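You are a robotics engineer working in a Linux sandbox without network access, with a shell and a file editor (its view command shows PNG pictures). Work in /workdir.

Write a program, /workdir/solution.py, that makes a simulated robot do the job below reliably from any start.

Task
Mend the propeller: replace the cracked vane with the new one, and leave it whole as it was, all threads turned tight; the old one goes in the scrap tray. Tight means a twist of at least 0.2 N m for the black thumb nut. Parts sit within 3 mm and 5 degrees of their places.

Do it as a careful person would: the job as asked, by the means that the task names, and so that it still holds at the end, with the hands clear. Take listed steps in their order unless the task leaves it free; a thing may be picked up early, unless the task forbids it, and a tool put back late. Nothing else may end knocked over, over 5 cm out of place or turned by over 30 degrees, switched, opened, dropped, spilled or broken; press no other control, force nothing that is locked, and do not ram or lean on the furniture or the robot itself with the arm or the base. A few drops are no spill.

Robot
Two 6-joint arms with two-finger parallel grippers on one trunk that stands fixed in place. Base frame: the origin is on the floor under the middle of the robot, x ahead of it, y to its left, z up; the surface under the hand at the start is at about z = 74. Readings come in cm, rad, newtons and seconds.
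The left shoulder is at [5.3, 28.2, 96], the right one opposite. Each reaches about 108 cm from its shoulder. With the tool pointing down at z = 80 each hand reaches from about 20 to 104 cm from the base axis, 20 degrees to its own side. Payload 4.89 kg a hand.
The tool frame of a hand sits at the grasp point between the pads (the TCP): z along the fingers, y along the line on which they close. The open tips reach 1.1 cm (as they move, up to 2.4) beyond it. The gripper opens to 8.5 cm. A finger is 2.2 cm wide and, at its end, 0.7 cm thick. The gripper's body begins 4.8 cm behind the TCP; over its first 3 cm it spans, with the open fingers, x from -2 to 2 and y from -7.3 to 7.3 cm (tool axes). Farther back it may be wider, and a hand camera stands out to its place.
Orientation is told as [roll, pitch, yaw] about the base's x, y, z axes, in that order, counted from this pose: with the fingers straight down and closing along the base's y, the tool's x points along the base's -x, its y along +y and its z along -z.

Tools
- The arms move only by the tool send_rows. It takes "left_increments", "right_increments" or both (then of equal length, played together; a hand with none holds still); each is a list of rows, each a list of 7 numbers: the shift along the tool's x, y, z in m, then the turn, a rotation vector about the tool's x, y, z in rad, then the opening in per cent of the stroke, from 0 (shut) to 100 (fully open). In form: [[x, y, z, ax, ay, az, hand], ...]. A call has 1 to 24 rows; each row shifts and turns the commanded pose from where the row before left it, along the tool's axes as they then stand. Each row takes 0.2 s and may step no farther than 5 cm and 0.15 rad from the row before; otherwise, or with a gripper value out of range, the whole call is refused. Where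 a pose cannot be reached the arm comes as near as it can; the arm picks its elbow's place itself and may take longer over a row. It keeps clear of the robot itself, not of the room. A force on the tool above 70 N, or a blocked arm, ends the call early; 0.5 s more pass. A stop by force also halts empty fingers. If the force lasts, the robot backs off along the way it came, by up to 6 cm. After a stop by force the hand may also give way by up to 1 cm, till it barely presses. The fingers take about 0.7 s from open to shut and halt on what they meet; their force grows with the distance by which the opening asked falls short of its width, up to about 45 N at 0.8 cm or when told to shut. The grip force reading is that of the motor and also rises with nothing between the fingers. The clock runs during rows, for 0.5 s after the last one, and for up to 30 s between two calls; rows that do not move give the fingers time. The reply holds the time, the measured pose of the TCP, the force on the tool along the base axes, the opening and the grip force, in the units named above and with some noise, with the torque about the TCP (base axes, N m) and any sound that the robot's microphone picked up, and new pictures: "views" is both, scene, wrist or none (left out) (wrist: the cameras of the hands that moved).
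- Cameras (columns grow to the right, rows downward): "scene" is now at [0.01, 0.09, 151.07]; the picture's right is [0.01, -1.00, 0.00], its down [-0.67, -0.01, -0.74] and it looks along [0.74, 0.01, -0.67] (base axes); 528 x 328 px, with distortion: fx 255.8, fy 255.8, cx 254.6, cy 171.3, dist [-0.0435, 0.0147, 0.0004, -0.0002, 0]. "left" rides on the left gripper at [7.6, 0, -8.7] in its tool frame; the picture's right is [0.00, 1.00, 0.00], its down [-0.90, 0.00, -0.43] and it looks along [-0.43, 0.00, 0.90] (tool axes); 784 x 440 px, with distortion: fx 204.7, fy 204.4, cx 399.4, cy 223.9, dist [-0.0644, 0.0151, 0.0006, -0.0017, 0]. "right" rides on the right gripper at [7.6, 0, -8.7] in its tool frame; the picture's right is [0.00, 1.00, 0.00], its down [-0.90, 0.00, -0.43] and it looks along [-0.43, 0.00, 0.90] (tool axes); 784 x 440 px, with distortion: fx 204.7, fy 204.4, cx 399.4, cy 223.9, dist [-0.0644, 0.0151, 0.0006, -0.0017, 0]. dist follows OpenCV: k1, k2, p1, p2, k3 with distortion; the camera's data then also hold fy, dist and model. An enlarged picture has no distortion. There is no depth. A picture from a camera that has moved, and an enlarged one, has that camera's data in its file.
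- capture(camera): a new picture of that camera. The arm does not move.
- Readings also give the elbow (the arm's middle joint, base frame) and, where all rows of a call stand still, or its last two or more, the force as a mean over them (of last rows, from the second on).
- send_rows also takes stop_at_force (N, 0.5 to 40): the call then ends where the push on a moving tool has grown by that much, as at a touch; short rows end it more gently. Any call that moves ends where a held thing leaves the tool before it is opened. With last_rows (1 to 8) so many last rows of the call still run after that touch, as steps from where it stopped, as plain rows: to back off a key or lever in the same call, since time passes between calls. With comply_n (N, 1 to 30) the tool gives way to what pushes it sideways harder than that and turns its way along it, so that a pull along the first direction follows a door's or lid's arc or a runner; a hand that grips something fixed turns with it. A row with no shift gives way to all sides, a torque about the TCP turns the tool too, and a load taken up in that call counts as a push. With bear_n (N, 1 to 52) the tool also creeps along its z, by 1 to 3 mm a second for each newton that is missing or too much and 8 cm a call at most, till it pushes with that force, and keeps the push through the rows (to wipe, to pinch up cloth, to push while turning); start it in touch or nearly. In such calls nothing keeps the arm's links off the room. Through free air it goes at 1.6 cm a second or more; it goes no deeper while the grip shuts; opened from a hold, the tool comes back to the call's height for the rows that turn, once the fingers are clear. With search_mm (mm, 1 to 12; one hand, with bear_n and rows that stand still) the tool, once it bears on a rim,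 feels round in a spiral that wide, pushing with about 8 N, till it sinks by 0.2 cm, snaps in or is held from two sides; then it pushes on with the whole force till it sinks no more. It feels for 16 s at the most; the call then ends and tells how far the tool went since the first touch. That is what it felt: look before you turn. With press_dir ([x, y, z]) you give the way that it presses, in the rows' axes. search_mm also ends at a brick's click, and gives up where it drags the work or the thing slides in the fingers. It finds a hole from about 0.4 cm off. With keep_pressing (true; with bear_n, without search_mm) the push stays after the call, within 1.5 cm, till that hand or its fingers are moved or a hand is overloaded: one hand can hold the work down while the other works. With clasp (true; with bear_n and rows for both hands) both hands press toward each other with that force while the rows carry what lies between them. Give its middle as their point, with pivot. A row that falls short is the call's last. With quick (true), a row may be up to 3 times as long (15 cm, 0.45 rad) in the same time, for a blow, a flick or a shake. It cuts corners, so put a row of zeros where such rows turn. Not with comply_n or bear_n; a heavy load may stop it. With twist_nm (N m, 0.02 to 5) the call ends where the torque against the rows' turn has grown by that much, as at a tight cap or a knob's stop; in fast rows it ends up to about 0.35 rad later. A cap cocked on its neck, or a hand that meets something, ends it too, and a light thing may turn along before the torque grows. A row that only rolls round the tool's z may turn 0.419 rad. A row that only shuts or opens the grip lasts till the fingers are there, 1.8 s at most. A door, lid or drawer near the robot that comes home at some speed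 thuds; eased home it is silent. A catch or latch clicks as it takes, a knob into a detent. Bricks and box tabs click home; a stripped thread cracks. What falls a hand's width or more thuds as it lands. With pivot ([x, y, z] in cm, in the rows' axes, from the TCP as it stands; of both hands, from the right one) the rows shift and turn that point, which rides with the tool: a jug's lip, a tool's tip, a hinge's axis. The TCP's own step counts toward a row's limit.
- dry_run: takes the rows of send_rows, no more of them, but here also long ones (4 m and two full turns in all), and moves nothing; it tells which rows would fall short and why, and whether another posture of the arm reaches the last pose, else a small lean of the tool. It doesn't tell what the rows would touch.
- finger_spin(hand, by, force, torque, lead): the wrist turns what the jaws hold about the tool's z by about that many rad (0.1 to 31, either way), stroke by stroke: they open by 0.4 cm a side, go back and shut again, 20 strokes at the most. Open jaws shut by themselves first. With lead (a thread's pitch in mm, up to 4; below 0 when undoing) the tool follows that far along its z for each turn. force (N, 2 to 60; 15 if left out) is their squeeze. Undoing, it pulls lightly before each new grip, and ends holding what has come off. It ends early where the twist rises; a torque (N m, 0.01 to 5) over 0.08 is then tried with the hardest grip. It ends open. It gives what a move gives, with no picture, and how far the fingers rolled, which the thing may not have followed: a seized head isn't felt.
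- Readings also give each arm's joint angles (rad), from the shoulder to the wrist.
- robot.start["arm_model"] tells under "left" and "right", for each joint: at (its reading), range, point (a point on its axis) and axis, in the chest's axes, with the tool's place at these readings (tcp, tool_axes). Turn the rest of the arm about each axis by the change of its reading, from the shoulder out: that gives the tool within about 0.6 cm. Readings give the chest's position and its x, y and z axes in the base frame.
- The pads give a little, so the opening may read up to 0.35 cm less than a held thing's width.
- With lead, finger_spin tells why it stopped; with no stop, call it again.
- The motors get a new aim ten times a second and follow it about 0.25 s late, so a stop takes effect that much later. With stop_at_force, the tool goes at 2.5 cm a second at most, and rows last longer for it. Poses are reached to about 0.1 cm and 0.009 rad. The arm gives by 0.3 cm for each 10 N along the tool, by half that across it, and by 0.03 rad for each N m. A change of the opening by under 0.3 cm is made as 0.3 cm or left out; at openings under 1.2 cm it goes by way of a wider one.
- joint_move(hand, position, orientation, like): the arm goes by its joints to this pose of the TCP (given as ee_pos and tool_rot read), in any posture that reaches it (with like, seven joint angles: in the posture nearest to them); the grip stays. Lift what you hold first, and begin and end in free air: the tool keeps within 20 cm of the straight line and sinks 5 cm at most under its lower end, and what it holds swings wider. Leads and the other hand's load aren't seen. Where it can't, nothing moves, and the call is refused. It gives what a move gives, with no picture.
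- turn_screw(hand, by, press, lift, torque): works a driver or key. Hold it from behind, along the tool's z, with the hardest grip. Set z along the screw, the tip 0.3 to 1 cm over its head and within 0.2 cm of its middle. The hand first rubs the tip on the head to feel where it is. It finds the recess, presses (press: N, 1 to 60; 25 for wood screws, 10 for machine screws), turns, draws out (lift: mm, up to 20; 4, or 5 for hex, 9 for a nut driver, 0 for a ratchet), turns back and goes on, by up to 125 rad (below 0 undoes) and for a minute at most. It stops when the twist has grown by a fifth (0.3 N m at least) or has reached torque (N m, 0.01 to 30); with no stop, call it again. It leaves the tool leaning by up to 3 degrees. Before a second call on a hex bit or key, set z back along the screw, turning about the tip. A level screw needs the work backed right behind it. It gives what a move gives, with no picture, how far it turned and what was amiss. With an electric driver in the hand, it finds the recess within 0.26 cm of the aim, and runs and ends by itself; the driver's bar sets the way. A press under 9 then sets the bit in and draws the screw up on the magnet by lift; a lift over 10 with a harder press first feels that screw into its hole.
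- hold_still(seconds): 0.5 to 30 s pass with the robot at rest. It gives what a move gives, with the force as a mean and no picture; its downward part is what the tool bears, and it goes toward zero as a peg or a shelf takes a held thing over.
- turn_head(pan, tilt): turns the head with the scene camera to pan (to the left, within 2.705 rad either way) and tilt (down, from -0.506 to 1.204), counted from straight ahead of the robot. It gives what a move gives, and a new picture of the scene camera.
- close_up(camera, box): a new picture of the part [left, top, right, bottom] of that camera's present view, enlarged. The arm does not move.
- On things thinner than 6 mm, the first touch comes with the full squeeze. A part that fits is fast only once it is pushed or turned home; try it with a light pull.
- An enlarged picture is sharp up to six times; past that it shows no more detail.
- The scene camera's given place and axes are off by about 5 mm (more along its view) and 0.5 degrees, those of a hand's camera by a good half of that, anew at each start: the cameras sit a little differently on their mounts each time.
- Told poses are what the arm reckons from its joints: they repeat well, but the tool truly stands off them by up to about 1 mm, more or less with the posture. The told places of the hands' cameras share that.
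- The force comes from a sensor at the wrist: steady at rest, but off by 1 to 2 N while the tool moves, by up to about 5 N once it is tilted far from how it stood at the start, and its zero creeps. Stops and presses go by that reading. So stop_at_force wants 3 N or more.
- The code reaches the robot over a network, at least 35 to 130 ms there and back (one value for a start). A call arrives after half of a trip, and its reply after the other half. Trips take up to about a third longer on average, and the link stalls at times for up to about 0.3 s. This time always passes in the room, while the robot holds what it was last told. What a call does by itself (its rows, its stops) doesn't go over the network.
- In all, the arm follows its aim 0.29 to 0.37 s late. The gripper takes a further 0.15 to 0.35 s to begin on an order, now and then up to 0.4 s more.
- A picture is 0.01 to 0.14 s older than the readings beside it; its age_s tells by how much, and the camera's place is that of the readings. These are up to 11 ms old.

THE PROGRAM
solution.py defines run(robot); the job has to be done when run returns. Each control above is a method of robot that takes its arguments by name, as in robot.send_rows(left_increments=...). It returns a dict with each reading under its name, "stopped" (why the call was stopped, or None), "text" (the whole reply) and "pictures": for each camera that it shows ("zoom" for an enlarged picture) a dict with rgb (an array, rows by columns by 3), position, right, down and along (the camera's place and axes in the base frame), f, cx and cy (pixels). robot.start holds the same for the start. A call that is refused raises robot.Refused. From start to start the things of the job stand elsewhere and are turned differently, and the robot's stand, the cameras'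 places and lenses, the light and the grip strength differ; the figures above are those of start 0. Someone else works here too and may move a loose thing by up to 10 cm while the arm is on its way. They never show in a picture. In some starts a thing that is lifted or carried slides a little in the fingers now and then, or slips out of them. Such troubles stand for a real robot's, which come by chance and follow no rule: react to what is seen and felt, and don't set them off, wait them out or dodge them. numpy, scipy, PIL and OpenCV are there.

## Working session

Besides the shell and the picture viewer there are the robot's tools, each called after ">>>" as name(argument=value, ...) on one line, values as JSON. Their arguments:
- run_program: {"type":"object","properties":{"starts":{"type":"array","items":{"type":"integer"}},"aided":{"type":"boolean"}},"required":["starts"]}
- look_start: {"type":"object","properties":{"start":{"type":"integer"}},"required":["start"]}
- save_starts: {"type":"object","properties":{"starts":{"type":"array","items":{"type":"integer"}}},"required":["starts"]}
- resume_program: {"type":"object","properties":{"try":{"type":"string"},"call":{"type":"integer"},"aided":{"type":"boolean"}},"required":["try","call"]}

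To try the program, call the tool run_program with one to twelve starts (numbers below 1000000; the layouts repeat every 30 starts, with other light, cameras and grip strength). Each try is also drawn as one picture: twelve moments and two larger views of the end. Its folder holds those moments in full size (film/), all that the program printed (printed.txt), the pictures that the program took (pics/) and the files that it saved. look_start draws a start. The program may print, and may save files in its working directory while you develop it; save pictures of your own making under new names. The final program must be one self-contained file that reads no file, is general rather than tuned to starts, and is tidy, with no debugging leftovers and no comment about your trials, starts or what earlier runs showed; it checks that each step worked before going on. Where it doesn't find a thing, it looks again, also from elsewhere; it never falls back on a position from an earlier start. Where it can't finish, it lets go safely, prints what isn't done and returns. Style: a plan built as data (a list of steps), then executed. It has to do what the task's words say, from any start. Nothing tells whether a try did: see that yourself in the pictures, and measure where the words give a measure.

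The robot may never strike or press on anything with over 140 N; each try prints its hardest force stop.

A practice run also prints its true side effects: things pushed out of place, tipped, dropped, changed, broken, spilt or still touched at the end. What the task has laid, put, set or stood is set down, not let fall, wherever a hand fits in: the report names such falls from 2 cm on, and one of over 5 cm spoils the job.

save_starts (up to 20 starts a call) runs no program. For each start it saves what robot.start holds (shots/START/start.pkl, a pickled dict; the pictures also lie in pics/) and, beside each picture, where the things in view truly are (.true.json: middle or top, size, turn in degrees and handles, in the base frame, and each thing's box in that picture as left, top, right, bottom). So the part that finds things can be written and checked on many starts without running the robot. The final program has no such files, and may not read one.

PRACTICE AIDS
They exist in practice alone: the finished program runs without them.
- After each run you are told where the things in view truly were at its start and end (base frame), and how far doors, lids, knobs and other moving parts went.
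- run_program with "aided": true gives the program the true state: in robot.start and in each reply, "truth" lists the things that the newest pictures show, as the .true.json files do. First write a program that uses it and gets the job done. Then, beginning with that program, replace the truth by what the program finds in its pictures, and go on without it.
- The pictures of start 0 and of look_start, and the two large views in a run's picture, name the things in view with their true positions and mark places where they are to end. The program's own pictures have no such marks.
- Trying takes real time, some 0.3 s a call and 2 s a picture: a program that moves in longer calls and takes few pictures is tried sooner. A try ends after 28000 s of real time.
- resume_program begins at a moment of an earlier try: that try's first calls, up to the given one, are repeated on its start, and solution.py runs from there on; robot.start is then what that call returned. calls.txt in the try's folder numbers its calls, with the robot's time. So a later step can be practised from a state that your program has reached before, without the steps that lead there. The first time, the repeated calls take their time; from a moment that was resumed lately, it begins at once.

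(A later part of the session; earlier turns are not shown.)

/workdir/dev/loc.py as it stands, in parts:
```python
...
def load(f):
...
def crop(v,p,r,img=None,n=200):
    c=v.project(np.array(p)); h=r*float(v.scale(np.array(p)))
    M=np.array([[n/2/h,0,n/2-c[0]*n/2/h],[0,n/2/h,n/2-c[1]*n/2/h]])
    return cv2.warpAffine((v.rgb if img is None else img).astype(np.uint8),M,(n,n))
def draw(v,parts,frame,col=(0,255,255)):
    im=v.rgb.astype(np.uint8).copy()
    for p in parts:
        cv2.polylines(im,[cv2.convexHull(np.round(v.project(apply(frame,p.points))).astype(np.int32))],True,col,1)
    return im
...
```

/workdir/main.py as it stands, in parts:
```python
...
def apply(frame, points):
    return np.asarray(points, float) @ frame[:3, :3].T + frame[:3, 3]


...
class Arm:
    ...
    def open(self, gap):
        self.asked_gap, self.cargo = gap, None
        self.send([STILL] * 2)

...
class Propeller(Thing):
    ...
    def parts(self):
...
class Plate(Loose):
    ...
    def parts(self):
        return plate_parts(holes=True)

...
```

>>> run_program(starts=[11,12,14,16,19,21,22,23,24,25], aided=true)

```text
start 11: the program ran to its end; ended at 1541 s after 658 calls; force stops 0; side effects: none; picture: runs/027_start11/film.png
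truly, at the start (base frame, cm): propeller hub middle [78.5, 5.7, 76.3], turned -47.0 degrees; vane middle [84.5, -0.8, 75.5], turned -47.0 degrees; vane middle [87.1, 7.6, 75.5], turned 12.0 degrees; vane middle [81.2, 14.1, 75.5], turned 73.0 degrees; vane middle [72.6, 12.2, 75.5], turned 132.0 degrees; vane middle [69.9, 3.8, 75.5], turned -167.0 degrees; vane middle [81.3, -40.5, 75.4], turned 0.0 degrees; clamp plate middle [78.5, 5.7, 77.2], turned -47.0 degrees; black thumb nut middle [82.2, 4.6, 78.0], turned -47.0 degrees; black thumb nut middle [77.7, 9.4, 78.0], turned -47.0 degrees; black thumb nut middle [75.7, 3.1, 78.0], turned -47.0 degrees; cracked vane middle [75.9, -2.7, 75.5], turned -107.0 degrees; scrap tray top [83.8, 33.9, 74.4], turned -92.0 degrees; scrap tray middle [83.8, 33.9, 75.7], turned -92.0 degrees
truly, at the end (base frame, cm): propeller hub middle [82.5, 6.1, 76.3], turned -46.0 degrees; vane middle [88.6, -0.2, 75.3], turned -46.0 degrees; vane middle [91.0, 8.2, 75.3], turned 14.0 degrees; vane middle [84.9, 14.6, 75.3], turned 74.0 degrees; vane middle [76.4, 12.4, 75.3], turned 134.0 degrees; vane middle [74.0, 4.0, 75.3], turned -166.0 degrees; vane middle [81.3, -40.5, 75.4], turned 0.0 degrees; clamp plate middle [72.5, 50.1, 75.0], turned -14.0 degrees; black thumb nut middle [92.5, 21.6, 75.1], turned 131.0 degrees; black thumb nut middle [66.5, 24.5, 75.1], turned 120.0 degrees; black thumb nut middle [70.5, -15.5, 75.1], turned 110.0 degrees; cracked vane middle [84.7, 16.6, 76.1], turned -34.0 degrees; scrap tray top [83.8, 33.9, 74.4], turned -92.0 degrees; scrap tray middle [83.8, 33.9, 75.7], turned -92.0 degrees
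INJECT thumb nut r=6.3
take off nut 1: the thumb nut slipped out of the fingers
INJECT thumb nut r=7.9
take off nut 2: the thumb nut slipped out of the fingers
INJECT thumb nut r=6.5
take off nut 3: the thumb nut slipped out of the fingers
INJECT clamp plate r=18.8
take off the clamp plate: the clamp plate slipped out of the fingers
INJECT cracked vane r=12.9
put the cracked vane in the scrap tray: the cracked vane slipped out of the fingers
put the cracked vane in the scrap tray: how the cracked vane lies could not be made out
put the cracked vane in the scrap tray: how the cracked vane lies could not be made out
put the cracked vane in the scrap tray: the cracked vane cannot be gripped where it lies
put the cracked vane in the scrap tray: the cracked vane cannot be gripped where it lies
put the cracked vane in the scrap tray: how the cracked vane lies could not be made out
put the cracked vane in the scrap tray: the cracked vane cannot be gripped where it lies
put the cracked vane in the scrap tray: the cracked vane cannot be gripped where it lies
Not done: put the cracked vane in the scrap tray; fit the new vane; put the clamp plate back; put nut 1 on its stud; run nut 1 down; put nut 2 on its stud; run

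start 12: the program ran to its end; ended at 1298 s after 569 calls; force stops 0; side effects: none; picture: runs/027_start12/film.png
truly, at the start (base frame, cm): propeller hub middle [84.2, 5.2, 76.3], turned -59.0 degrees; vane middle [88.8, -2.4, 75.5], turned -59.0 degrees; vane middle [93.0, 5.3, 75.5], turned 1.0 degrees; vane middle [88.5, 12.9, 75.5], turned 61.0 degrees; vane middle [79.7, 12.7, 75.5], turned 121.0 degrees; vane middle [75.4, 5.1, 75.5], turned -179.0 degrees; vane middle [86.3, -35.5, 75.4], turned 0.0 degrees; clamp plate middle [84.2, 5.2, 77.2], turned -59.0 degrees; black thumb nut middle [87.6, 3.3, 78.0], turned -59.0 degrees; black thumb nut middle [84.2, 9.0, 78.0], turned -59.0 degrees; black thumb nut middle [81.0, 3.2, 78.0], turned -59.0 degrees; cracked vane middle [80.0, -2.5, 75.5], turned -119.0 degrees; scrap tray top [83.2, 38.7, 74.4], turned -90.0 degrees; scrap tray middle [83.2, 38.7, 75.7], turned -90.0 degrees
truly, at the end (base frame, cm): propeller hub middle [86.3, 8.7, 76.3], turned -51.0 degrees; vane middle [91.8, 1.9, 75.3], turned -51.0 degrees; vane middle [95.0, 10.1, 75.3], turned 9.0 degrees; vane middle [89.5, 16.9, 75.3], turned 69.0 degrees; vane middle [80.8, 15.5, 75.3], turned 129.0 degrees; vane middle [77.6, 7.3, 75.3], turned -171.0 degrees; vane middle [86.3, -35.5, 75.4], turned 0.0 degrees; clamp plate middle [73.6, -16.4, 75.0], turned -94.0 degrees; black thumb nut middle [76.2, 26.3, 75.1], turned 104.0 degrees; black thumb nut middle [84.0, 26.5, 75.1], turned 130.0 degrees; black thumb nut middle [94.2, 25.3, 75.1], turned 126.0 degrees; cracked vane middle [80.4, 1.0, 75.7], turned -98.0 degrees; scrap tray top [83.2, 38.7, 74.4], turned -90.0 degrees; scrap tray middle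 [83.2, 38.7, 75.7], turned -90.0 degrees
INJECT thumb nut r=7.0
take off nut 1: the thumb nut slipped out of the fingers
INJECT thumb nut r=3.8
take off nut 2: the thumb nut slipped out of the fingers
INJECT thumb nut r=13.9
take off nut 3: the thumb nut slipped out of the fingers
INJECT clamp plate r=8.4
take off the clamp plate: the clamp plate slipped out of the fingers
INJECT cracked vane r=2.9
put the cracked vane in the scrap tray: the cracked vane slipped out of the fingers
put the cracked vane in the scrap tray: the cracked vane cannot be gripped where it lies
put the cracked vane in the scrap tray: how the cracked vane lies could not be made out
put the cracked vane in the scrap tray: the cracked vane cannot be gripped where it lies
put the cracked vane in the scrap tray: the cracked vane cannot be gripped where it lies
put the cracked vane in the scrap tray: the cracked vane cannot be gripped where it lies
put the cracked vane in the scrap tray: the cracked vane cannot be gripped where it lies
put the cracked vane in the scrap tray: the cracked vane cannot be gripped where it lies
Not done: put the cracked vane in the scrap tray; fit the new vane; put the clamp plate back; put nut 1 on its stud; run nut 1 down; put nut 2 on its stud; run

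start 14: the program ran to its end; ended at 1432 s after 603 calls; force stops 0; side effects: none; picture: runs/027_start14/film.png
truly, at the start (base frame, cm): propeller hub middle [80.1, 12.6, 76.3], turned -48.0 degrees; vane middle [86.0, 6.1, 75.5], turned -48.0 degrees; vane middle [88.7, 14.5, 75.5], turned 12.0 degrees; vane middle [82.8, 21.0, 75.5], turned 72.0 degrees; vane middle [74.2, 19.1, 75.5], turned 132.0 degrees; vane middle [71.5, 10.7, 75.5], turned -168.0 degrees; vane middle [81.3, -35.5, 75.4], turned 0.0 degrees; clamp plate middle [80.1, 12.6, 77.2], turned -48.0 degrees; black thumb nut middle [83.7, 11.4, 78.0], turned -48.0 degrees; black thumb nut middle [79.3, 16.3, 78.0], turned -48.0 degrees; black thumb nut middle [77.3, 10.0, 78.0], turned -48.0 degrees; cracked vane middle [77.4, 4.2, 75.5], turned -108.0 degrees; scrap tray top [75.9, 39.0, 74.4], turned -106.0 degrees; scrap tray middle [75.9, 39.0, 75.7], turned -106.0 degrees
truly, at the end (base frame, cm): propeller hub middle [79.0, 11.2, 76.3], turned -43.0 degrees; vane middle [85.4, 5.1, 75.3], turned -43.0 degrees; vane middle [87.5, 13.7, 75.3], turned 17.0 degrees; vane middle [81.0, 19.8, 75.3], turned 77.0 degrees; vane middle [72.6, 17.2, 75.3], turned 137.0 degrees; vane middle [70.6, 8.6, 75.3], turned -163.0 degrees; vane middle [81.3, -35.5, 75.4], turned 0.0 degrees; clamp plate middle [93.6, 52.0, 75.0], turned -17.0 degrees; black thumb nut middle [93.5, 30.6, 75.1], turned 128.0 degrees; black thumb nut middle [70.9, -8.1, 75.1], turned -119.0 degrees; black thumb nut middle [73.4, -15.4, 75.1], turned -5.0 degrees; cracked vane middle [74.6, 29.3, 74.7], turned -24.0 degrees; scrap tray top [75.9, 39.0, 74.4], turned -106.0 degrees; scrap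 tray middle [75.9, 39.0, 75.7], turned -106.0 degrees
INJECT thumb nut r=5.1
take off nut 1: the thumb nut slipped out of the fingers
INJECT thumb nut r=11.1
take off nut 2: the thumb nut slipped out of the fingers
INJECT thumb nut r=13.6
take off nut 3: the thumb nut slipped out of the fingers
INJECT clamp plate r=1.5
take off the clamp plate: the clamp plate slipped out of the fingers
INJECT cracked vane r=21.4
put the cracked vane in the scrap tray: the cracked vane slipped out of the fingers
put the cracked vane in the scrap tray: the cracked vane cannot be gripped where it lies
put the cracked vane in the scrap tray: the cracked vane cannot be gripped where it lies
put the cracked vane in the scrap tray: the cracked vane cannot be gripped where it lies
put the cracked vane in the scrap tray: the cracked vane cannot be gripped where it lies
put the cracked vane in the scrap tray: the cracked vane cannot be gripped where it lies
put the cracked vane in the scrap tray: the cracked vane cannot be gripped where it lies
put the cracked vane in the scrap tray: the cracked vane cannot be gripped where it lies
Not done: put the cracked vane in the scrap tray; fit the new vane; put the clamp plate back; put nut 1 on its stud; run nut 1 down; put nut 2 on its stud; run

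start 16: the program ran to its end; ended at 1873 s after 834 calls; force stops 0; side effects: none; picture: runs/027_start16/film.png
truly, at the start (base frame, cm): propeller hub middle [83.8, 4.6, 76.3], turned -33.0 degrees; vane middle [91.2, -0.3, 75.5], turned -33.0 degrees; vane middle [91.7, 8.5, 75.5], turned 27.0 degrees; vane middle [84.3, 13.3, 75.5], turned 87.0 degrees; vane middle [76.4, 9.4, 75.5], turned 147.0 degrees; vane middle [75.9, 0.6, 75.5], turned -153.0 degrees; vane middle [81.3, -30.5, 75.4], turned 0.0 degrees; clamp plate middle [83.8, 4.5, 77.2], turned -33.0 degrees; black thumb nut middle [87.6, 4.3, 78.0], turned -33.0 degrees; black thumb nut middle [82.1, 8.0, 78.0], turned -33.0 degrees; black thumb nut middle [81.7, 1.4, 78.0], turned -33.0 degrees; cracked vane middle [83.3, -4.2, 75.5], turned -93.0 degrees; scrap tray top [78.4, 37.2, 74.4], turned -65.0 degrees
truly, at the end (base frame, cm): propeller hub middle [85.0, 8.7, 76.3], turned -35.0 degrees; vane middle [92.1, 3.6, 75.3], turned -36.0 degrees; vane middle [93.0, 12.4, 75.3], turned 25.0 degrees; vane middle [85.8, 17.4, 75.3], turned 85.0 degrees; vane middle [77.8, 13.8, 75.3], turned 145.0 degrees; vane middle [77.0, 5.0, 75.3], turned -155.0 degrees; vane middle [81.3, -30.5, 75.4], turned 0.0 degrees; clamp plate middle [72.0, 53.6, 75.0], turned 9.0 degrees; black thumb nut middle [92.5, 25.5, 75.1], turned 152.0 degrees; black thumb nut middle [68.9, 21.5, 75.1], turned 146.0 degrees; black thumb nut middle [70.2, -14.2, 75.1], turned -142.0 degrees; cracked vane middle [84.1, -0.1, 75.3], turned -96.0 degrees; scrap tray top [78.4, 37.2, 74.4], turned -65.0 degrees; scrap tray middle [78.4, 37.2, 75.7], turned -65.0 degrees
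INJECT thumb nut r=12.8
take off nut 1: the thumb nut slipped out of the fingers
INJECT thumb nut r=13.9
take off nut 2: the thumb nut slipped out of the fingers
INJECT thumb nut r=2.8
take off nut 3: the thumb nut slipped out of the fingers
take off nut 3: the thumb nut could not be laid ready
take off nut 3: the thumb nut could not be laid ready
INJECT clamp plate r=17.7
take off the clamp plate: the clamp plate slipped out of the fingers
put the cracked vane in the scrap tray: there is no free place on the bench
setting down: there is no free place on the bench
put the cracked vane in the scrap tray: the cracked vane cannot be gripped where it lies
put the cracked vane in the scrap tray: the cracked vane cannot be gripped where it lies
put the cracked vane in the scrap tray: the cracked vane cannot be gripped where it lies
put the cracked vane in the scrap tray: the cracked vane cannot be gripped where it lies
put the cracked vane in the scrap tray: the cracked vane cannot be gripped where it lies
put the cracked vane in the scrap tray: how the cracked vane lies could not be made out
put the cracked vane in the scrap tray: the cracked vane cannot be gripped where it lies
Not done: put the cracked vane in the scrap tray; fit the new vane; put the clamp plate back; put nut 1 on its stud; run nut 1 down; put nut 2 on its stud; run

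start 19: the program ran to its end; ended at 481 s after 249 calls; force stops 0; side effects: none; picture: runs/027_start19/film.png
truly, at the start (base frame, cm): propeller hub middle [77.3, 7.1, 76.3], turned -148.0 degrees; vane middle [69.8, 2.4, 75.5], turned -148.0 degrees; vane middle [77.6, -1.7, 75.5], turned -88.0 degrees; vane middle [85.1, 3.0, 75.5], turned -28.0 degrees; vane middle [84.7, 11.8, 75.5], turned 32.0 degrees; vane middle [76.9, 15.9, 75.5], turned 92.0 degrees; vane middle [81.3, -40.5, 75.4], turned 0.0 degrees; clamp plate middle [77.3, 7.1, 77.2], turned -148.0 degrees; black thumb nut middle [75.5, 3.7, 78.0], turned -148.0 degrees; black thumb nut middle [81.1, 7.2, 78.0], turned -148.0 degrees; black thumb nut middle [75.3, 10.3, 78.0], turned -148.0 degrees; cracked vane middle [69.5, 11.2, 75.5], turned 152.0 degrees; scrap tray top [75.3, 34.9, 74.4], turned -63.0 degrees; scrap tray middle [75.3, 34.9, 75.7], turned -63.0 degrees
truly, at the end (base frame, cm): propeller hub middle [77.4, 7.0, 76.3], turned -148.0 degrees; vane middle [69.9, 2.4, 75.5], turned -148.0 degrees; vane middle [77.7, -1.8, 75.5], turned -88.0 degrees; vane middle [85.2, 2.9, 75.5], turned -28.0 degrees; vane middle [84.8, 11.7, 75.5], turned 32.0 degrees; vane middle [77.1, 15.8, 75.5], turned 92.0 degrees; vane middle [81.3, -40.5, 75.4], turned 0.0 degrees; clamp plate middle [77.4, 7.0, 77.2], turned -148.0 degrees; black thumb nut middle [75.6, 3.7, 78.0], turned -148.0 degrees; black thumb nut middle [136.4, 24.9, 75.2], turned 23.0 degrees; black thumb nut middle [75.4, 10.2, 78.0], turned -148.0 degrees; cracked vane middle [69.6, 11.1, 75.5], turned 152.0 degrees; scrap tray top [75.3, 34.9, 74.4], turned -63.0 degrees; scrap tray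 middle [75.3, 34.9, 75.7], turned -63.0 degrees
INJECT thumb nut r=6.1
take off nut 1: the thumb nut slipped out of the fingers
take off nut 1: how the thumb nut lies could not be made out
take off nut 1: the thumb nut is nowhere to be seen
take off nut 1: how the thumb nut lies could not be made out
take off nut 1: how the thumb nut lies could not be made out
take off nut 1: how the thumb nut lies could not be made out
take off nut 1: how the thumb nut lies could not be made out
take off nut 1: how the thumb nut lies could not be made out
Not done: take off nut 1; take off nut 2; take off nut 3; release the propeller; take off the clamp plate; put the cracked vane in the scrap tray; fit the new v

start 21: the program ran to its end; ended at 1293 s after 577 calls; force stops 0; side effects: none; picture: runs/027_start21/film.png
truly, at the start (base frame, cm): propeller hub middle [90.5, -19.1, 76.3], turned -104.0 degrees; vane middle [88.4, -27.6, 75.5], turned -104.0 degrees; vane middle [96.9, -25.2, 75.5], turned -44.0 degrees; vane middle [99.0, -16.7, 75.5], turned 16.0 degrees; vane middle [92.7, -10.6, 75.5], turned 76.0 degrees; vane middle [84.2, -13.0, 75.5], turned 136.0 degrees; vane middle [86.3, -40.5, 75.4], turned 0.0 degrees; clamp plate middle [90.5, -19.1, 77.2], turned -104.0 degrees; black thumb nut middle [91.6, -22.7, 78.0], turned -104.0 degrees; black thumb nut middle [86.8, -18.2, 78.0], turned -104.0 degrees; cracked vane middle [82.1, -21.5, 75.5], turned -164.0 degrees; scrap tray top [92.7, 14.0, 74.4], turned 169.0 degrees; scrap tray middle [92.7, 14.0, 75.7], turned 169.0 degrees
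truly, at the end (base frame, cm): propeller hub middle [94.0, -21.2, 76.3], turned -89.0 degrees; vane middle [94.0, -30.0, 75.3], turned -90.0 degrees; vane middle [101.6, -25.5, 75.3], turned -30.0 degrees; vane middle [101.5, -16.7, 75.3], turned 31.0 degrees; vane middle [93.9, -12.4, 75.3], turned 90.0 degrees; vane middle [86.3, -16.9, 75.3], turned 150.0 degrees; vane middle [85.5, -34.2, 74.7], turned -65.0 degrees; clamp plate middle [83.1, -52.6, 75.0], turned -125.0 degrees; black thumb nut middle [93.5, -49.6, 75.1], turned 47.0 degrees; black thumb nut middle [74.1, -34.0, 75.1], turned 56.0 degrees; black thumb nut middle [76.1, -1.5, 75.1], turned 79.0 degrees; cracked vane middle [93.3, 14.4, 75.1], turned -122.0 degrees; scrap tray top [92.7, 14.0, 74.4], turned 169.0 degrees
INJECT thumb nut r=9.4
take off nut 1: the thumb nut slipped out of the fingers
INJECT thumb nut r=3.8
take off nut 2: the thumb nut slipped out of the fingers
INJECT thumb nut r=3.8
take off nut 3: the thumb nut slipped out of the fingers
INJECT clamp plate r=0.0
take off the clamp plate: the clamp plate slipped out of the fingers
INJECT cracked vane r=27.4
put the cracked vane in the scrap tray: the cracked vane slipped out of the fingers
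INJECT new vane r=13.8
fit the new vane: the new vane slipped out of the fingers
fit the new vane: the new vane cannot be gripped where it lies
fit the new vane: the new vane cannot be gripped where it lies
fit the new vane: the new vane cannot be gripped where it lies
fit the new vane: the new vane cannot be gripped where it lies
fit the new vane: the new vane cannot be gripped where it lies
fit the new vane: the new vane cannot be gripped where it lies
fit the new vane: the new vane cannot be gripped where it lies
Not done: fit the new vane; put the clamp plate back; put nut 1 on its stud; run nut 1 down; put nut 2 on its stud; run nut 2 down; put nut 3 on its stud; run n

start 22: the program ran to its end; ended at 2320 s after 1045 calls; force stops 0; side effects: none; picture: runs/027_start22/film.png
truly, at the start (base frame, cm): propeller hub middle [81.8, 2.3, 76.3], turned -116.0 degrees; vane middle [78.0, -5.6, 75.5], turned -116.0 degrees; vane middle [86.7, -4.9, 75.5], turned -56.0 degrees; vane middle [90.5, 3.0, 75.5], turned 4.0 degrees; vane middle [85.6, 10.3, 75.5], turned 64.0 degrees; vane middle [76.8, 9.6, 75.5], turned 124.0 degrees; vane middle [81.3, -40.5, 75.4], turned 0.0 degrees; clamp plate middle [81.8, 2.3, 77.2], turned -116.0 degrees; black thumb nut middle [82.1, -1.5, 78.0], turned -116.0 degrees; black thumb nut middle [84.9, 4.5, 78.0], turned -116.0 degrees; black thumb nut middle [78.3, 4.0, 78.0], turned -116.0 degrees; cracked vane middle [73.0, 1.7, 75.5], turned -176.0 degrees; scrap tray top [90.8, 34.6, 74.4], turned -90.0 degrees; scrap tray middle [90.8, 34.6, 75.7], turned -90.0 degrees
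truly, at the end (base frame, cm): propeller hub middle [81.8, 2.4, 76.3], turned -119.0 degrees; vane middle [77.5, -5.2, 75.5], turned -120.0 degrees; vane middle [86.4, -5.2, 75.5], turned -59.0 degrees; vane middle [90.7, 2.5, 75.5], turned 0.0 degrees; vane middle [86.1, 10.1, 75.5], turned 61.0 degrees; vane middle [77.3, 10.1, 75.5], turned 120.0 degrees; vane middle [73.0, 2.4, 75.5], turned 179.0 degrees; clamp plate middle [81.8, 2.5, 77.2], turned -119.0 degrees; black thumb nut middle [85.1, 4.4, 78.0], turned 68.0 degrees; black thumb nut middle [78.5, 4.3, 78.0], turned 140.0 degrees; black thumb nut middle [81.9, -1.4, 78.0], turned 47.0 degrees; cracked vane middle [87.9, 33.2, 75.1], turned -176.0 degrees; scrap tray top [90.8, 34.6, 74.4], turned -90.0 degrees
INJECT thumb nut r=7.4
take off nut 1: the thumb nut slipped out of the fingers
take off nut 1: the fingers shut to 0.0 cm instead of 2.2
take off nut 1: the fingers met something on their way to the thumb nut
take off nut 1: the fingers met something on their way to the thumb nut
INJECT thumb nut r=3.9
take off nut 2: the thumb nut slipped out of the fingers
INJECT thumb nut r=13.2
take off nut 3: the thumb nut slipped out of the fingers
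INJECT clamp plate r=10.2
take off the clamp plate: the clamp plate slipped out of the fingers
INJECT cracked vane r=28.9
put the cracked vane in the scrap tray: the cracked vane slipped out of the fingers
INJECT new vane r=7.7
fit the new vane: the new vane slipped out of the fingers
INJECT clamp plate r=11.9
put the clamp plate back: the clamp plate slipped out of the fingers
INJECT thumb nut r=3.8
put nut 1 on its stud: the thumb nut slipped out of the fingers
INJECT thumb nut r=10.5
put nut 2 on its stud: the thumb nut slipped out of the fingers
INJECT thumb nut r=10.9
put nut 3 on its stud: the thumb nut slipped out of the fingers
Not done: tighten nut 1; tighten nut 2; tighten nut 3; check that nut 1 is still tight; check that nut 2 is still tight; check that nut 3 is still tight; releas

start 23: the program ran to its end; ended at 1873 s after 849 calls; force stops 0; side effects: none; picture: runs/027_start23/film.png
truly, at the start (base frame, cm): propeller hub middle [83.0, -5.3, 76.3], turned -92.0 degrees; vane middle [82.7, -14.1, 75.5], turned -92.0 degrees; vane middle [90.5, -10.0, 75.5], turned -32.0 degrees; vane middle [90.8, -1.2, 75.5], turned 28.0 degrees; vane middle [83.3, 3.5, 75.5], turned 88.0 degrees; vane middle [75.6, -0.6, 75.5], turned 148.0 degrees; vane middle [81.3, -30.5, 75.4], turned 0.0 degrees; clamp plate middle [83.0, -5.3, 77.2], turned -92.0 degrees; black thumb nut middle [84.8, -8.7, 78.0], turned -92.0 degrees; black thumb nut middle [85.0, -2.1, 78.0], turned -92.0 degrees; black thumb nut middle [79.2, -5.2, 78.0], turned -92.0 degrees; cracked vane middle [75.2, -9.4, 75.5], turned -152.0 degrees; scrap tray top [88.0, 44.3, 74.4], turned -101.0 degrees
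truly, at the end (base frame, cm): propeller hub middle [85.9, -4.5, 76.3], turned -84.0 degrees; vane middle [86.8, -13.2, 75.3], turned -84.0 degrees; vane middle [93.9, -8.0, 75.3], turned -24.0 degrees; vane middle [93.0, 0.7, 75.3], turned 36.0 degrees; vane middle [84.9, 4.3, 75.3], turned 96.0 degrees; vane middle [77.8, -0.9, 75.3], turned 156.0 degrees; vane middle [80.0, -24.8, 74.7], turned -33.0 degrees; clamp plate middle [71.0, 16.5, 75.0], turned -71.0 degrees; black thumb nut middle [93.3, -24.7, 75.1], turned 95.0 degrees; black thumb nut middle [94.4, -33.5, 75.1], turned 112.0 degrees; black thumb nut middle [69.8, -23.0, 75.1], turned -79.0 degrees; cracked vane middle [87.6, 45.0, 75.1], turned -10.0 degrees; scrap tray top [88.0, 44.3, 74.4], turned -101.0 degrees; scrap tray middle [88.0, 44.3, 75.7], turned -101.0 degrees
INJECT thumb nut r=13.6
take off nut 1: the thumb nut slipped out of the fingers
INJECT thumb nut r=11.9
take off nut 2: the thumb nut slipped out of the fingers
take off nut 2: the thumb nut does not come free
INJECT thumb nut r=7.9
take off nut 3: the thumb nut slipped out of the fingers
INJECT clamp plate r=8.7
take off the clamp plate: the clamp plate slipped out of the fingers
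INJECT cracked vane r=6.7
put the cracked vane in the scrap tray: the cracked vane slipped out of the fingers
INJECT new vane r=18.3
fit the new vane: the new vane slipped out of the fingers
fit the new vane: the new vane cannot be gripped where it lies
fit the new vane: the new vane cannot be gripped where it lies
fit the new vane: the new vane cannot be gripped where it lies
fit the new vane: the new vane cannot be gripped where it lies
fit the new vane: the new vane cannot be gripped where it lies
fit the new vane: the new vane cannot be gripped where it lies
fit the new vane: the new vane cannot be gripped where it lies
Not done: fit the new vane; put the clamp plate back; put nut 1 on its stud; run nut 1 down; put nut 2 on its stud; run nut 2 down; put nut 3 on its stud; run n

start 24: the program ran to its end; ended at 2244 s after 971 calls; force stops 0; side effects: none; picture: runs/027_start24/film.png
truly, at the start (base frame, cm): propeller hub middle [80.9, -13.7, 76.3], turned -135.0 degrees; vane middle [74.7, -19.9, 75.5], turned -135.0 degrees; vane middle [83.2, -22.2, 75.5], turned -75.0 degrees; vane middle [89.4, -16.0, 75.5], turned -15.0 degrees; vane middle [87.1, -7.5, 75.5], turned 45.0 degrees; vane middle [78.6, -5.2, 75.5], turned 105.0 degrees; vane middle [81.3, -35.5, 75.4], turned 0.0 degrees; clamp plate middle [80.9, -13.7, 77.2], turned -135.0 degrees; black thumb nut middle [79.9, -17.4, 78.0], turned -135.0 degrees; black thumb nut middle [84.5, -12.7, 78.0], turned -135.0 degrees; black thumb nut middle [78.2, -11.0, 78.0], turned -135.0 degrees; cracked vane middle [72.4, -11.4, 75.5], turned 165.0 degrees; scrap tray top [75.6, 16.0, 74.4], turned 61.0 degrees; scrap tray middle [75.6, 16.0, 75.7], turned 61.0 degrees
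truly, at the end (base frame, cm): propeller hub middle [80.8, -13.6, 76.3], turned -131.0 degrees; vane middle [74.9, -20.2, 75.5], turned -131.0 degrees; vane middle [83.6, -22.0, 75.5], turned -72.0 degrees; vane middle [89.4, -15.5, 75.5], turned -12.0 degrees; vane middle [86.7, -7.1, 75.5], turned 48.0 degrees; vane middle [78.0, -5.3, 75.5], turned 109.0 degrees; vane middle [72.2, -11.8, 75.5], turned 168.0 degrees; clamp plate middle [80.8, -13.6, 77.3], turned -132.0 degrees; black thumb nut middle [80.0, -17.4, 78.0], turned 43.0 degrees; black thumb nut middle [84.4, -12.4, 78.0], turned 17.0 degrees; black thumb nut middle [77.9, -11.1, 78.0], turned 126.0 degrees; cracked vane middle [75.8, 15.4, 75.1], turned 152.0 degrees; scrap tray top [75.6, 16.0, 74.4], turned 61.0 degrees
INJECT thumb nut r=10.2
take off nut 1: the thumb nut slipped out of the fingers
INJECT thumb nut r=4.0
take off nut 2: the thumb nut slipped out of the fingers
INJECT thumb nut r=15.1
take off nut 3: the thumb nut slipped out of the fingers
INJECT clamp plate r=17.3
take off the clamp plate: the clamp plate slipped out of the fingers
INJECT cracked vane r=11.3
put the cracked vane in the scrap tray: the cracked vane slipped out of the fingers
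INJECT new vane r=6.4
fit the new vane: the new vane slipped out of the fingers
INJECT clamp plate r=4.5
put the clamp plate back: the clamp plate slipped out of the fingers
INJECT thumb nut r=4.7
put nut 1 on its stud: the thumb nut slipped out of the fingers
INJECT thumb nut r=12.7
put nut 2 on its stud: the thumb nut slipped out of the fingers
INJECT thumb nut r=13.7
put nut 3 on its stud: the thumb nut slipped out of the fingers
Not done: tighten nut 1; tighten nut 2; tighten nut 3; check that nut 1 is still tight; check that nut 2 is still tight; check that nut 3 is still tight; releas

start 25: the program ran to its end; ended at 2247 s after 1018 calls; force stops 0; side effects: none; picture: runs/027_start25/film.png
truly, at the start (base frame, cm): propeller hub middle [79.4, 5.5, 76.3], turned -49.0 degrees; vane middle [85.2, -1.1, 75.5], turned -49.0 degrees; vane middle [88.0, 7.2, 75.5], turned 11.0 degrees; vane middle [82.2, 13.8, 75.5], turned 71.0 degrees; vane middle [73.6, 12.1, 75.5], turned 131.0 degrees; vane middle [70.7, 3.7, 75.5], turned -169.0 degrees; vane middle [81.3, -40.5, 75.4], turned 0.0 degrees; clamp plate middle [79.4, 5.5, 77.2], turned -49.0 degrees; black thumb nut middle [83.0, 4.3, 78.0], turned -49.0 degrees; black thumb nut middle [78.6, 9.2, 78.0], turned -49.0 degrees; black thumb nut middle [76.5, 3.0, 78.0], turned -49.0 degrees; cracked vane middle [76.6, -2.9, 75.5], turned -109.0 degrees; scrap tray top [86.7, 35.8, 74.4], turned -62.0 degrees
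truly, at the end (base frame, cm): propeller hub middle [78.2, 5.3, 76.3], turned -53.0 degrees; vane middle [83.5, -1.7, 75.5], turned -53.0 degrees; vane middle [87.0, 6.4, 75.5], turned 7.0 degrees; vane middle [81.6, 13.4, 75.5], turned 67.0 degrees; vane middle [72.9, 12.4, 75.5], turned 127.0 degrees; vane middle [69.4, 4.2, 75.5], turned -173.0 degrees; vane middle [74.7, -2.8, 75.5], turned -113.0 degrees; clamp plate middle [78.1, 5.4, 77.2], turned -53.0 degrees; black thumb nut middle [75.2, 3.0, 78.0], turned 163.0 degrees; black thumb nut middle [77.7, 9.1, 78.0], turned 85.0 degrees; black thumb nut middle [81.7, 3.8, 78.0], turned 140.0 degrees; cracked vane middle [87.2, 36.8, 75.1], turned 34.0 degrees; scrap tray top [88.0, 36.6, 74.4], turned -57.0 degrees; scrap tray middle [88.0, 36.6, 75.7], turned -57.0 degrees
INJECT thumb nut r=12.7
take off nut 1: the thumb nut slipped out of the fingers
INJECT thumb nut r=8.1
take off nut 2: the thumb nut slipped out of the fingers
INJECT thumb nut r=3.8
take off nut 3: the thumb nut slipped out of the fingers
INJECT clamp plate r=1.5
take off the clamp plate: the clamp plate slipped out of the fingers
INJECT cracked vane r=13.9
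put the cracked vane in the scrap tray: the cracked vane slipped out of the fingers
INJECT new vane r=10.9
fit the new vane: the new vane slipped out of the fingers
INJECT clamp plate r=19.1
put the clamp plate back: the clamp plate slipped out of the fingers
put nut 1 on its stud: the thumb nut could not be measured
INJECT thumb nut r=6.1
put nut 1 on its stud: the thumb nut slipped out of the fingers
INJECT thumb nut r=10.9
put nut 2 on its stud: the thumb nut slipped out of the fingers
INJECT thumb nut r=11.9
put nut 3 on its stud: the thumb nut slipped out of the fingers
Not done: tighten nut 1; tighten nut 2; tighten nut 3; check that nut 1 is still tight; check that nut 2 is still tight; check that nut 3 is still tight; releas
```

```bash
cd /workdir; for s in 11 12 14 16 21 23; do echo "== $s"; grep -E "LOC|GRIP|INJECT|DRAG" runs/027_start$s/log.txt | awk '/vane/{f=1} f' | sed 's/cracked vane/old/; s/np.float64//' | awk '{k=$3$4$5$6$7$8$9$10; if(k!=p2 && k!=p1)print; p2=p1; p1=k}' | head -13 | cut -c1-130; done
```

```text
== 11
INJECT old r=12.9
  LOC #378 old True mid [80.5, 15.8, 76.2] tilt 43 r 10.4 cpu 12 | ([80.5, 15.8, 76.2], 44, 0.05)
  GRIP None
  DRAG [3.3, -0.9, 0.0] 0.0
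  LOC #404 old True mid [83.5, 14.7, 76.2] tilt 41 r 10.4 cpu 14 | ([83.5, 14.8, 76.2], 43, 0.07)
  GRIP None
  DRAG [0.9, 1.6, 0.0] 0.0
  LOC #439 old None mid [84.6, 16.2, 74.7] tilt 22 r 10.4 cpu 30 | ([84.8, 16.2, 76.2], 41, 1.5)
  LOC #464 old None mid [85.0, 16.8, 74.7] tilt 22 r 11.1 cpu 22 | ([84.8, 16.2, 76.2], 41, 1.61)
  LOC #480 old True mid [84.9, 16.1, 76.2] tilt 39 r 10.4 cpu 8 | ([84.8, 16.2, 76.2], 41, 0.09)
  GRIP None
  LOC #496 old False mid [84.2, 15.7, 75.0] tilt 26 r 9.9 cpu 18 | ([84.8, 16.2, 76.2], 41, 1.45)
  DRAG [-0.0, -1.8, 0.0] 0.0
== 12
INJECT old r=2.9
  LOC #401 old True mid [78.9, -0.4, 75.9] tilt 27 r 7.6 cpu 16 | ([78.9, -0.4, 75.9], 28, 0.04)
  GRIP None
  DRAG [0.9, 3.3, 0.0] 0.0
  LOC #436 old True mid [79.4, 0.9, 75.7] tilt 26 r 9.3 cpu 21 | ([79.4, 0.9, 75.7], 27, 0.04)
  GRIP None
  DRAG [1.7, 0.5, 0.0] 0.0
  LOC #462 old True mid [80.3, 1.0, 75.7] tilt 26 r 9.8 cpu 9 | ([80.4, 1.0, 75.7], 27, 0.1)
  GRIP None
  LOC #487 old None mid [79.9, 1.2, 74.7] tilt 22 r 9.9 cpu 25 | ([80.4, 1.0, 75.7], 27, 1.11)
  LOC #503 old True mid [80.3, 0.9, 75.7] tilt 26 r 9.8 cpu 10 | ([80.4, 1.0, 75.7], 27, 0.1)
  GRIP None
  LOC #535 old True mid [80.3, 1.0, 75.7] tilt 27 r 9.8 cpu 11 | ([80.4, 1.0, 75.7], 27, 0.09)
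== 14
INJECT old r=21.4
  LOC #469 old True mid [74.7, 29.2, 74.7] tilt 22 r 17.6 cpu 14 | ([74.6, 29.3, 74.7], 23, 0.16)
  GRIP None
  DRAG [-1.3, -1.3, 0.0] 0.0
  LOC #504 old True mid [74.7, 29.2, 74.7] tilt 22 r 18.5 cpu 24 | ([74.6, 29.3, 74.7], 23, 0.14)
  GRIP None
  LOC #520 old True mid [74.7, 29.2, 74.8] tilt 22 r 18.5 cpu 15 | ([74.6, 29.3, 74.7], 23, 0.15)
  LOC #536 old True mid [74.7, 29.2, 74.7] tilt 23 r 18.4 cpu 19 | ([74.6, 29.3, 74.7], 23, 0.15)
  LOC #552 old True mid [74.7, 29.2, 74.7] tilt 22 r 18.5 cpu 18 | ([74.6, 29.3, 74.7], 23, 0.16)
  LOC #568 old True mid [74.7, 29.2, 74.8] tilt 22 r 18.4 cpu 18 | ([74.6, 29.3, 74.7], 23, 0.17)
  LOC #584 old True mid [74.7, 29.2, 74.7] tilt 23 r 18.4 cpu 19 | ([74.6, 29.3, 74.7], 23, 0.15)
  LOC #601 old True mid [74.7, 29.2, 74.7] tilt 22 r 18.6 cpu 18 | ([74.6, 29.3, 74.7], 23, 0.14)
== 16
  LOC #613 old True mid [83.9, -4.2, 75.4] tilt 4 r 8.9 cpu 16 | ([83.9, -4.1, 75.3], 5, 0.12)
  DRAG [0.0, 3.4, 0.0] 0.0
  LOC #639 old True mid [83.4, -0.8, 75.4] tilt 4 r 8.9 cpu 18 | ([83.3, -0.8, 75.3], 5, 0.11)
  GRIP None
  DRAG [1.7, 0.5, 0.0] 0.0
  LOC #665 old True mid [85.2, -0.4, 75.4] tilt 5 r 8.9 cpu 15 | ([85.1, -0.3, 75.3], 5, 0.15)
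  GRIP None
  DRAG [-2.6, 0.0, 0.0] 0.0
  LOC #691 old True mid [82.2, -0.5, 75.4] tilt 4 r 8.8 cpu 18 | ([82.2, -0.5, 75.3], 5, 0.07)
  GRIP None
  DRAG [1.7, 0.5, 0.0] 0.0
  LOC #717 old True mid [84.2, -0.1, 75.4] tilt 4 r 8.9 cpu 18 | ([84.1, -0.1, 75.3], 5, 0.1)
  GRIP None
== 21
INJECT old r=27.4
  LOC #374 old True mid [75.1, 2.9, 74.8] tilt 22 r 26.5 cpu 7 | ([75.2, 3.0, 74.7], 23, 0.15)
INJECT new vane r=13.8
  LOC #427 new vane True mid [85.3, -34.1, 74.9] tilt 16 r 16.1 cpu 10 | ([85.3, -34.1, 74.8], 14, 0.08)
  GRIP None
  DRAG [3.3, -0.9, 0.0] 0.0
  LOC #453 new vane True mid [85.5, -34.1, 74.7] tilt 23 r 16.2 cpu 7 | ([85.5, -34.2, 74.7], 23, 0.11)
  GRIP None
  DRAG [0.9, -1.6, 0.0] 0.0
  LOC #479 new vane True mid [85.5, -34.1, 74.7] tilt 22 r 15.5 cpu 9 | ([85.5, -34.2, 74.7], 23, 0.1)
  GRIP None
  LOC #511 new vane True mid [85.4, -34.1, 74.7] tilt 23 r 15.5 cpu 9 | ([85.5, -34.2, 74.7], 23, 0.1)
  LOC #527 new vane True mid [85.5, -34.1, 74.7] tilt 23 r 15.5 cpu 10 | ([85.5, -34.2, 74.7], 23, 0.1)
== 23
INJECT old r=6.7
  LOC #530 old True mid [75.4, -10.3, 75.6] tilt 26 r 8.9 cpu 18 | ([75.6, -10.3, 75.6], 27, 0.23)
  GRIP None
  DRAG [2.9, 1.7, 0.0] 0.0
  LOC #558 old True mid [78.2, -9.6, 75.6] tilt 26 r 9.0 cpu 10 | ([78.4, -9.6, 75.6], 26, 0.21)
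  GRIP None
  DRAG [1.3, 1.3, 0.0] 0.0
  LOC #595 old True mid [79.8, -9.1, 75.6] tilt 26 r 9.0 cpu 22 | ([80.0, -9.1, 75.6], 26, 0.23)
  GRIP None
  DRAG [-1.8, 1.8, 0.0] 0.0
  LOC #624 old True mid [77.5, -6.9, 75.7] tilt 15 r 8.9 cpu 10 | ([77.8, -6.9, 75.7], 15, 0.26)
  GRIP ([79.75, -5.85, 78.96, -145.9, 32.4, -12.8], 1.0, 0.0, 0.48)
  LOC #656 old True mid [85.6, 24.7, 74.7] tilt 22 r 25.9 cpu 8 | ([85.8, 24.8, 74.7], 23, 0.17)
```

```bash
cd /workdir; cat > dev/t12.py <<'E'
exec(open('/workdir/dev/loc.py').read())
rows=[]
for f in sys.argv[1:]:
    d=load(f'runs/{f}.pkl'); th=d['thing']; m=apply(d['after'],[5,0,0.8])
    rows.append(np.hstack([crop(v,m,9,draw(v,th.parts(),d['after']),n=230) for v in d['views'][-1]]))
if len(rows)%2: rows.append(rows[0]*0)
cv2.imwrite('/tmp/m.png',np.vstack([np.hstack(rows[i:i+2]) for i in range(0,len(rows),2)])[...,::-1])
E
python dev/t12.py 027_start11/loc378 027_start12/loc401 027_start14/loc469 027_start16/loc613 027_start21/loc427 027_start23/loc530 $(ls runs/027_start23/loc*.pkl | tail -1 | sed 's/runs.//; s/.pkl//') 027_start21/loc453
```

```text
(no output)
```

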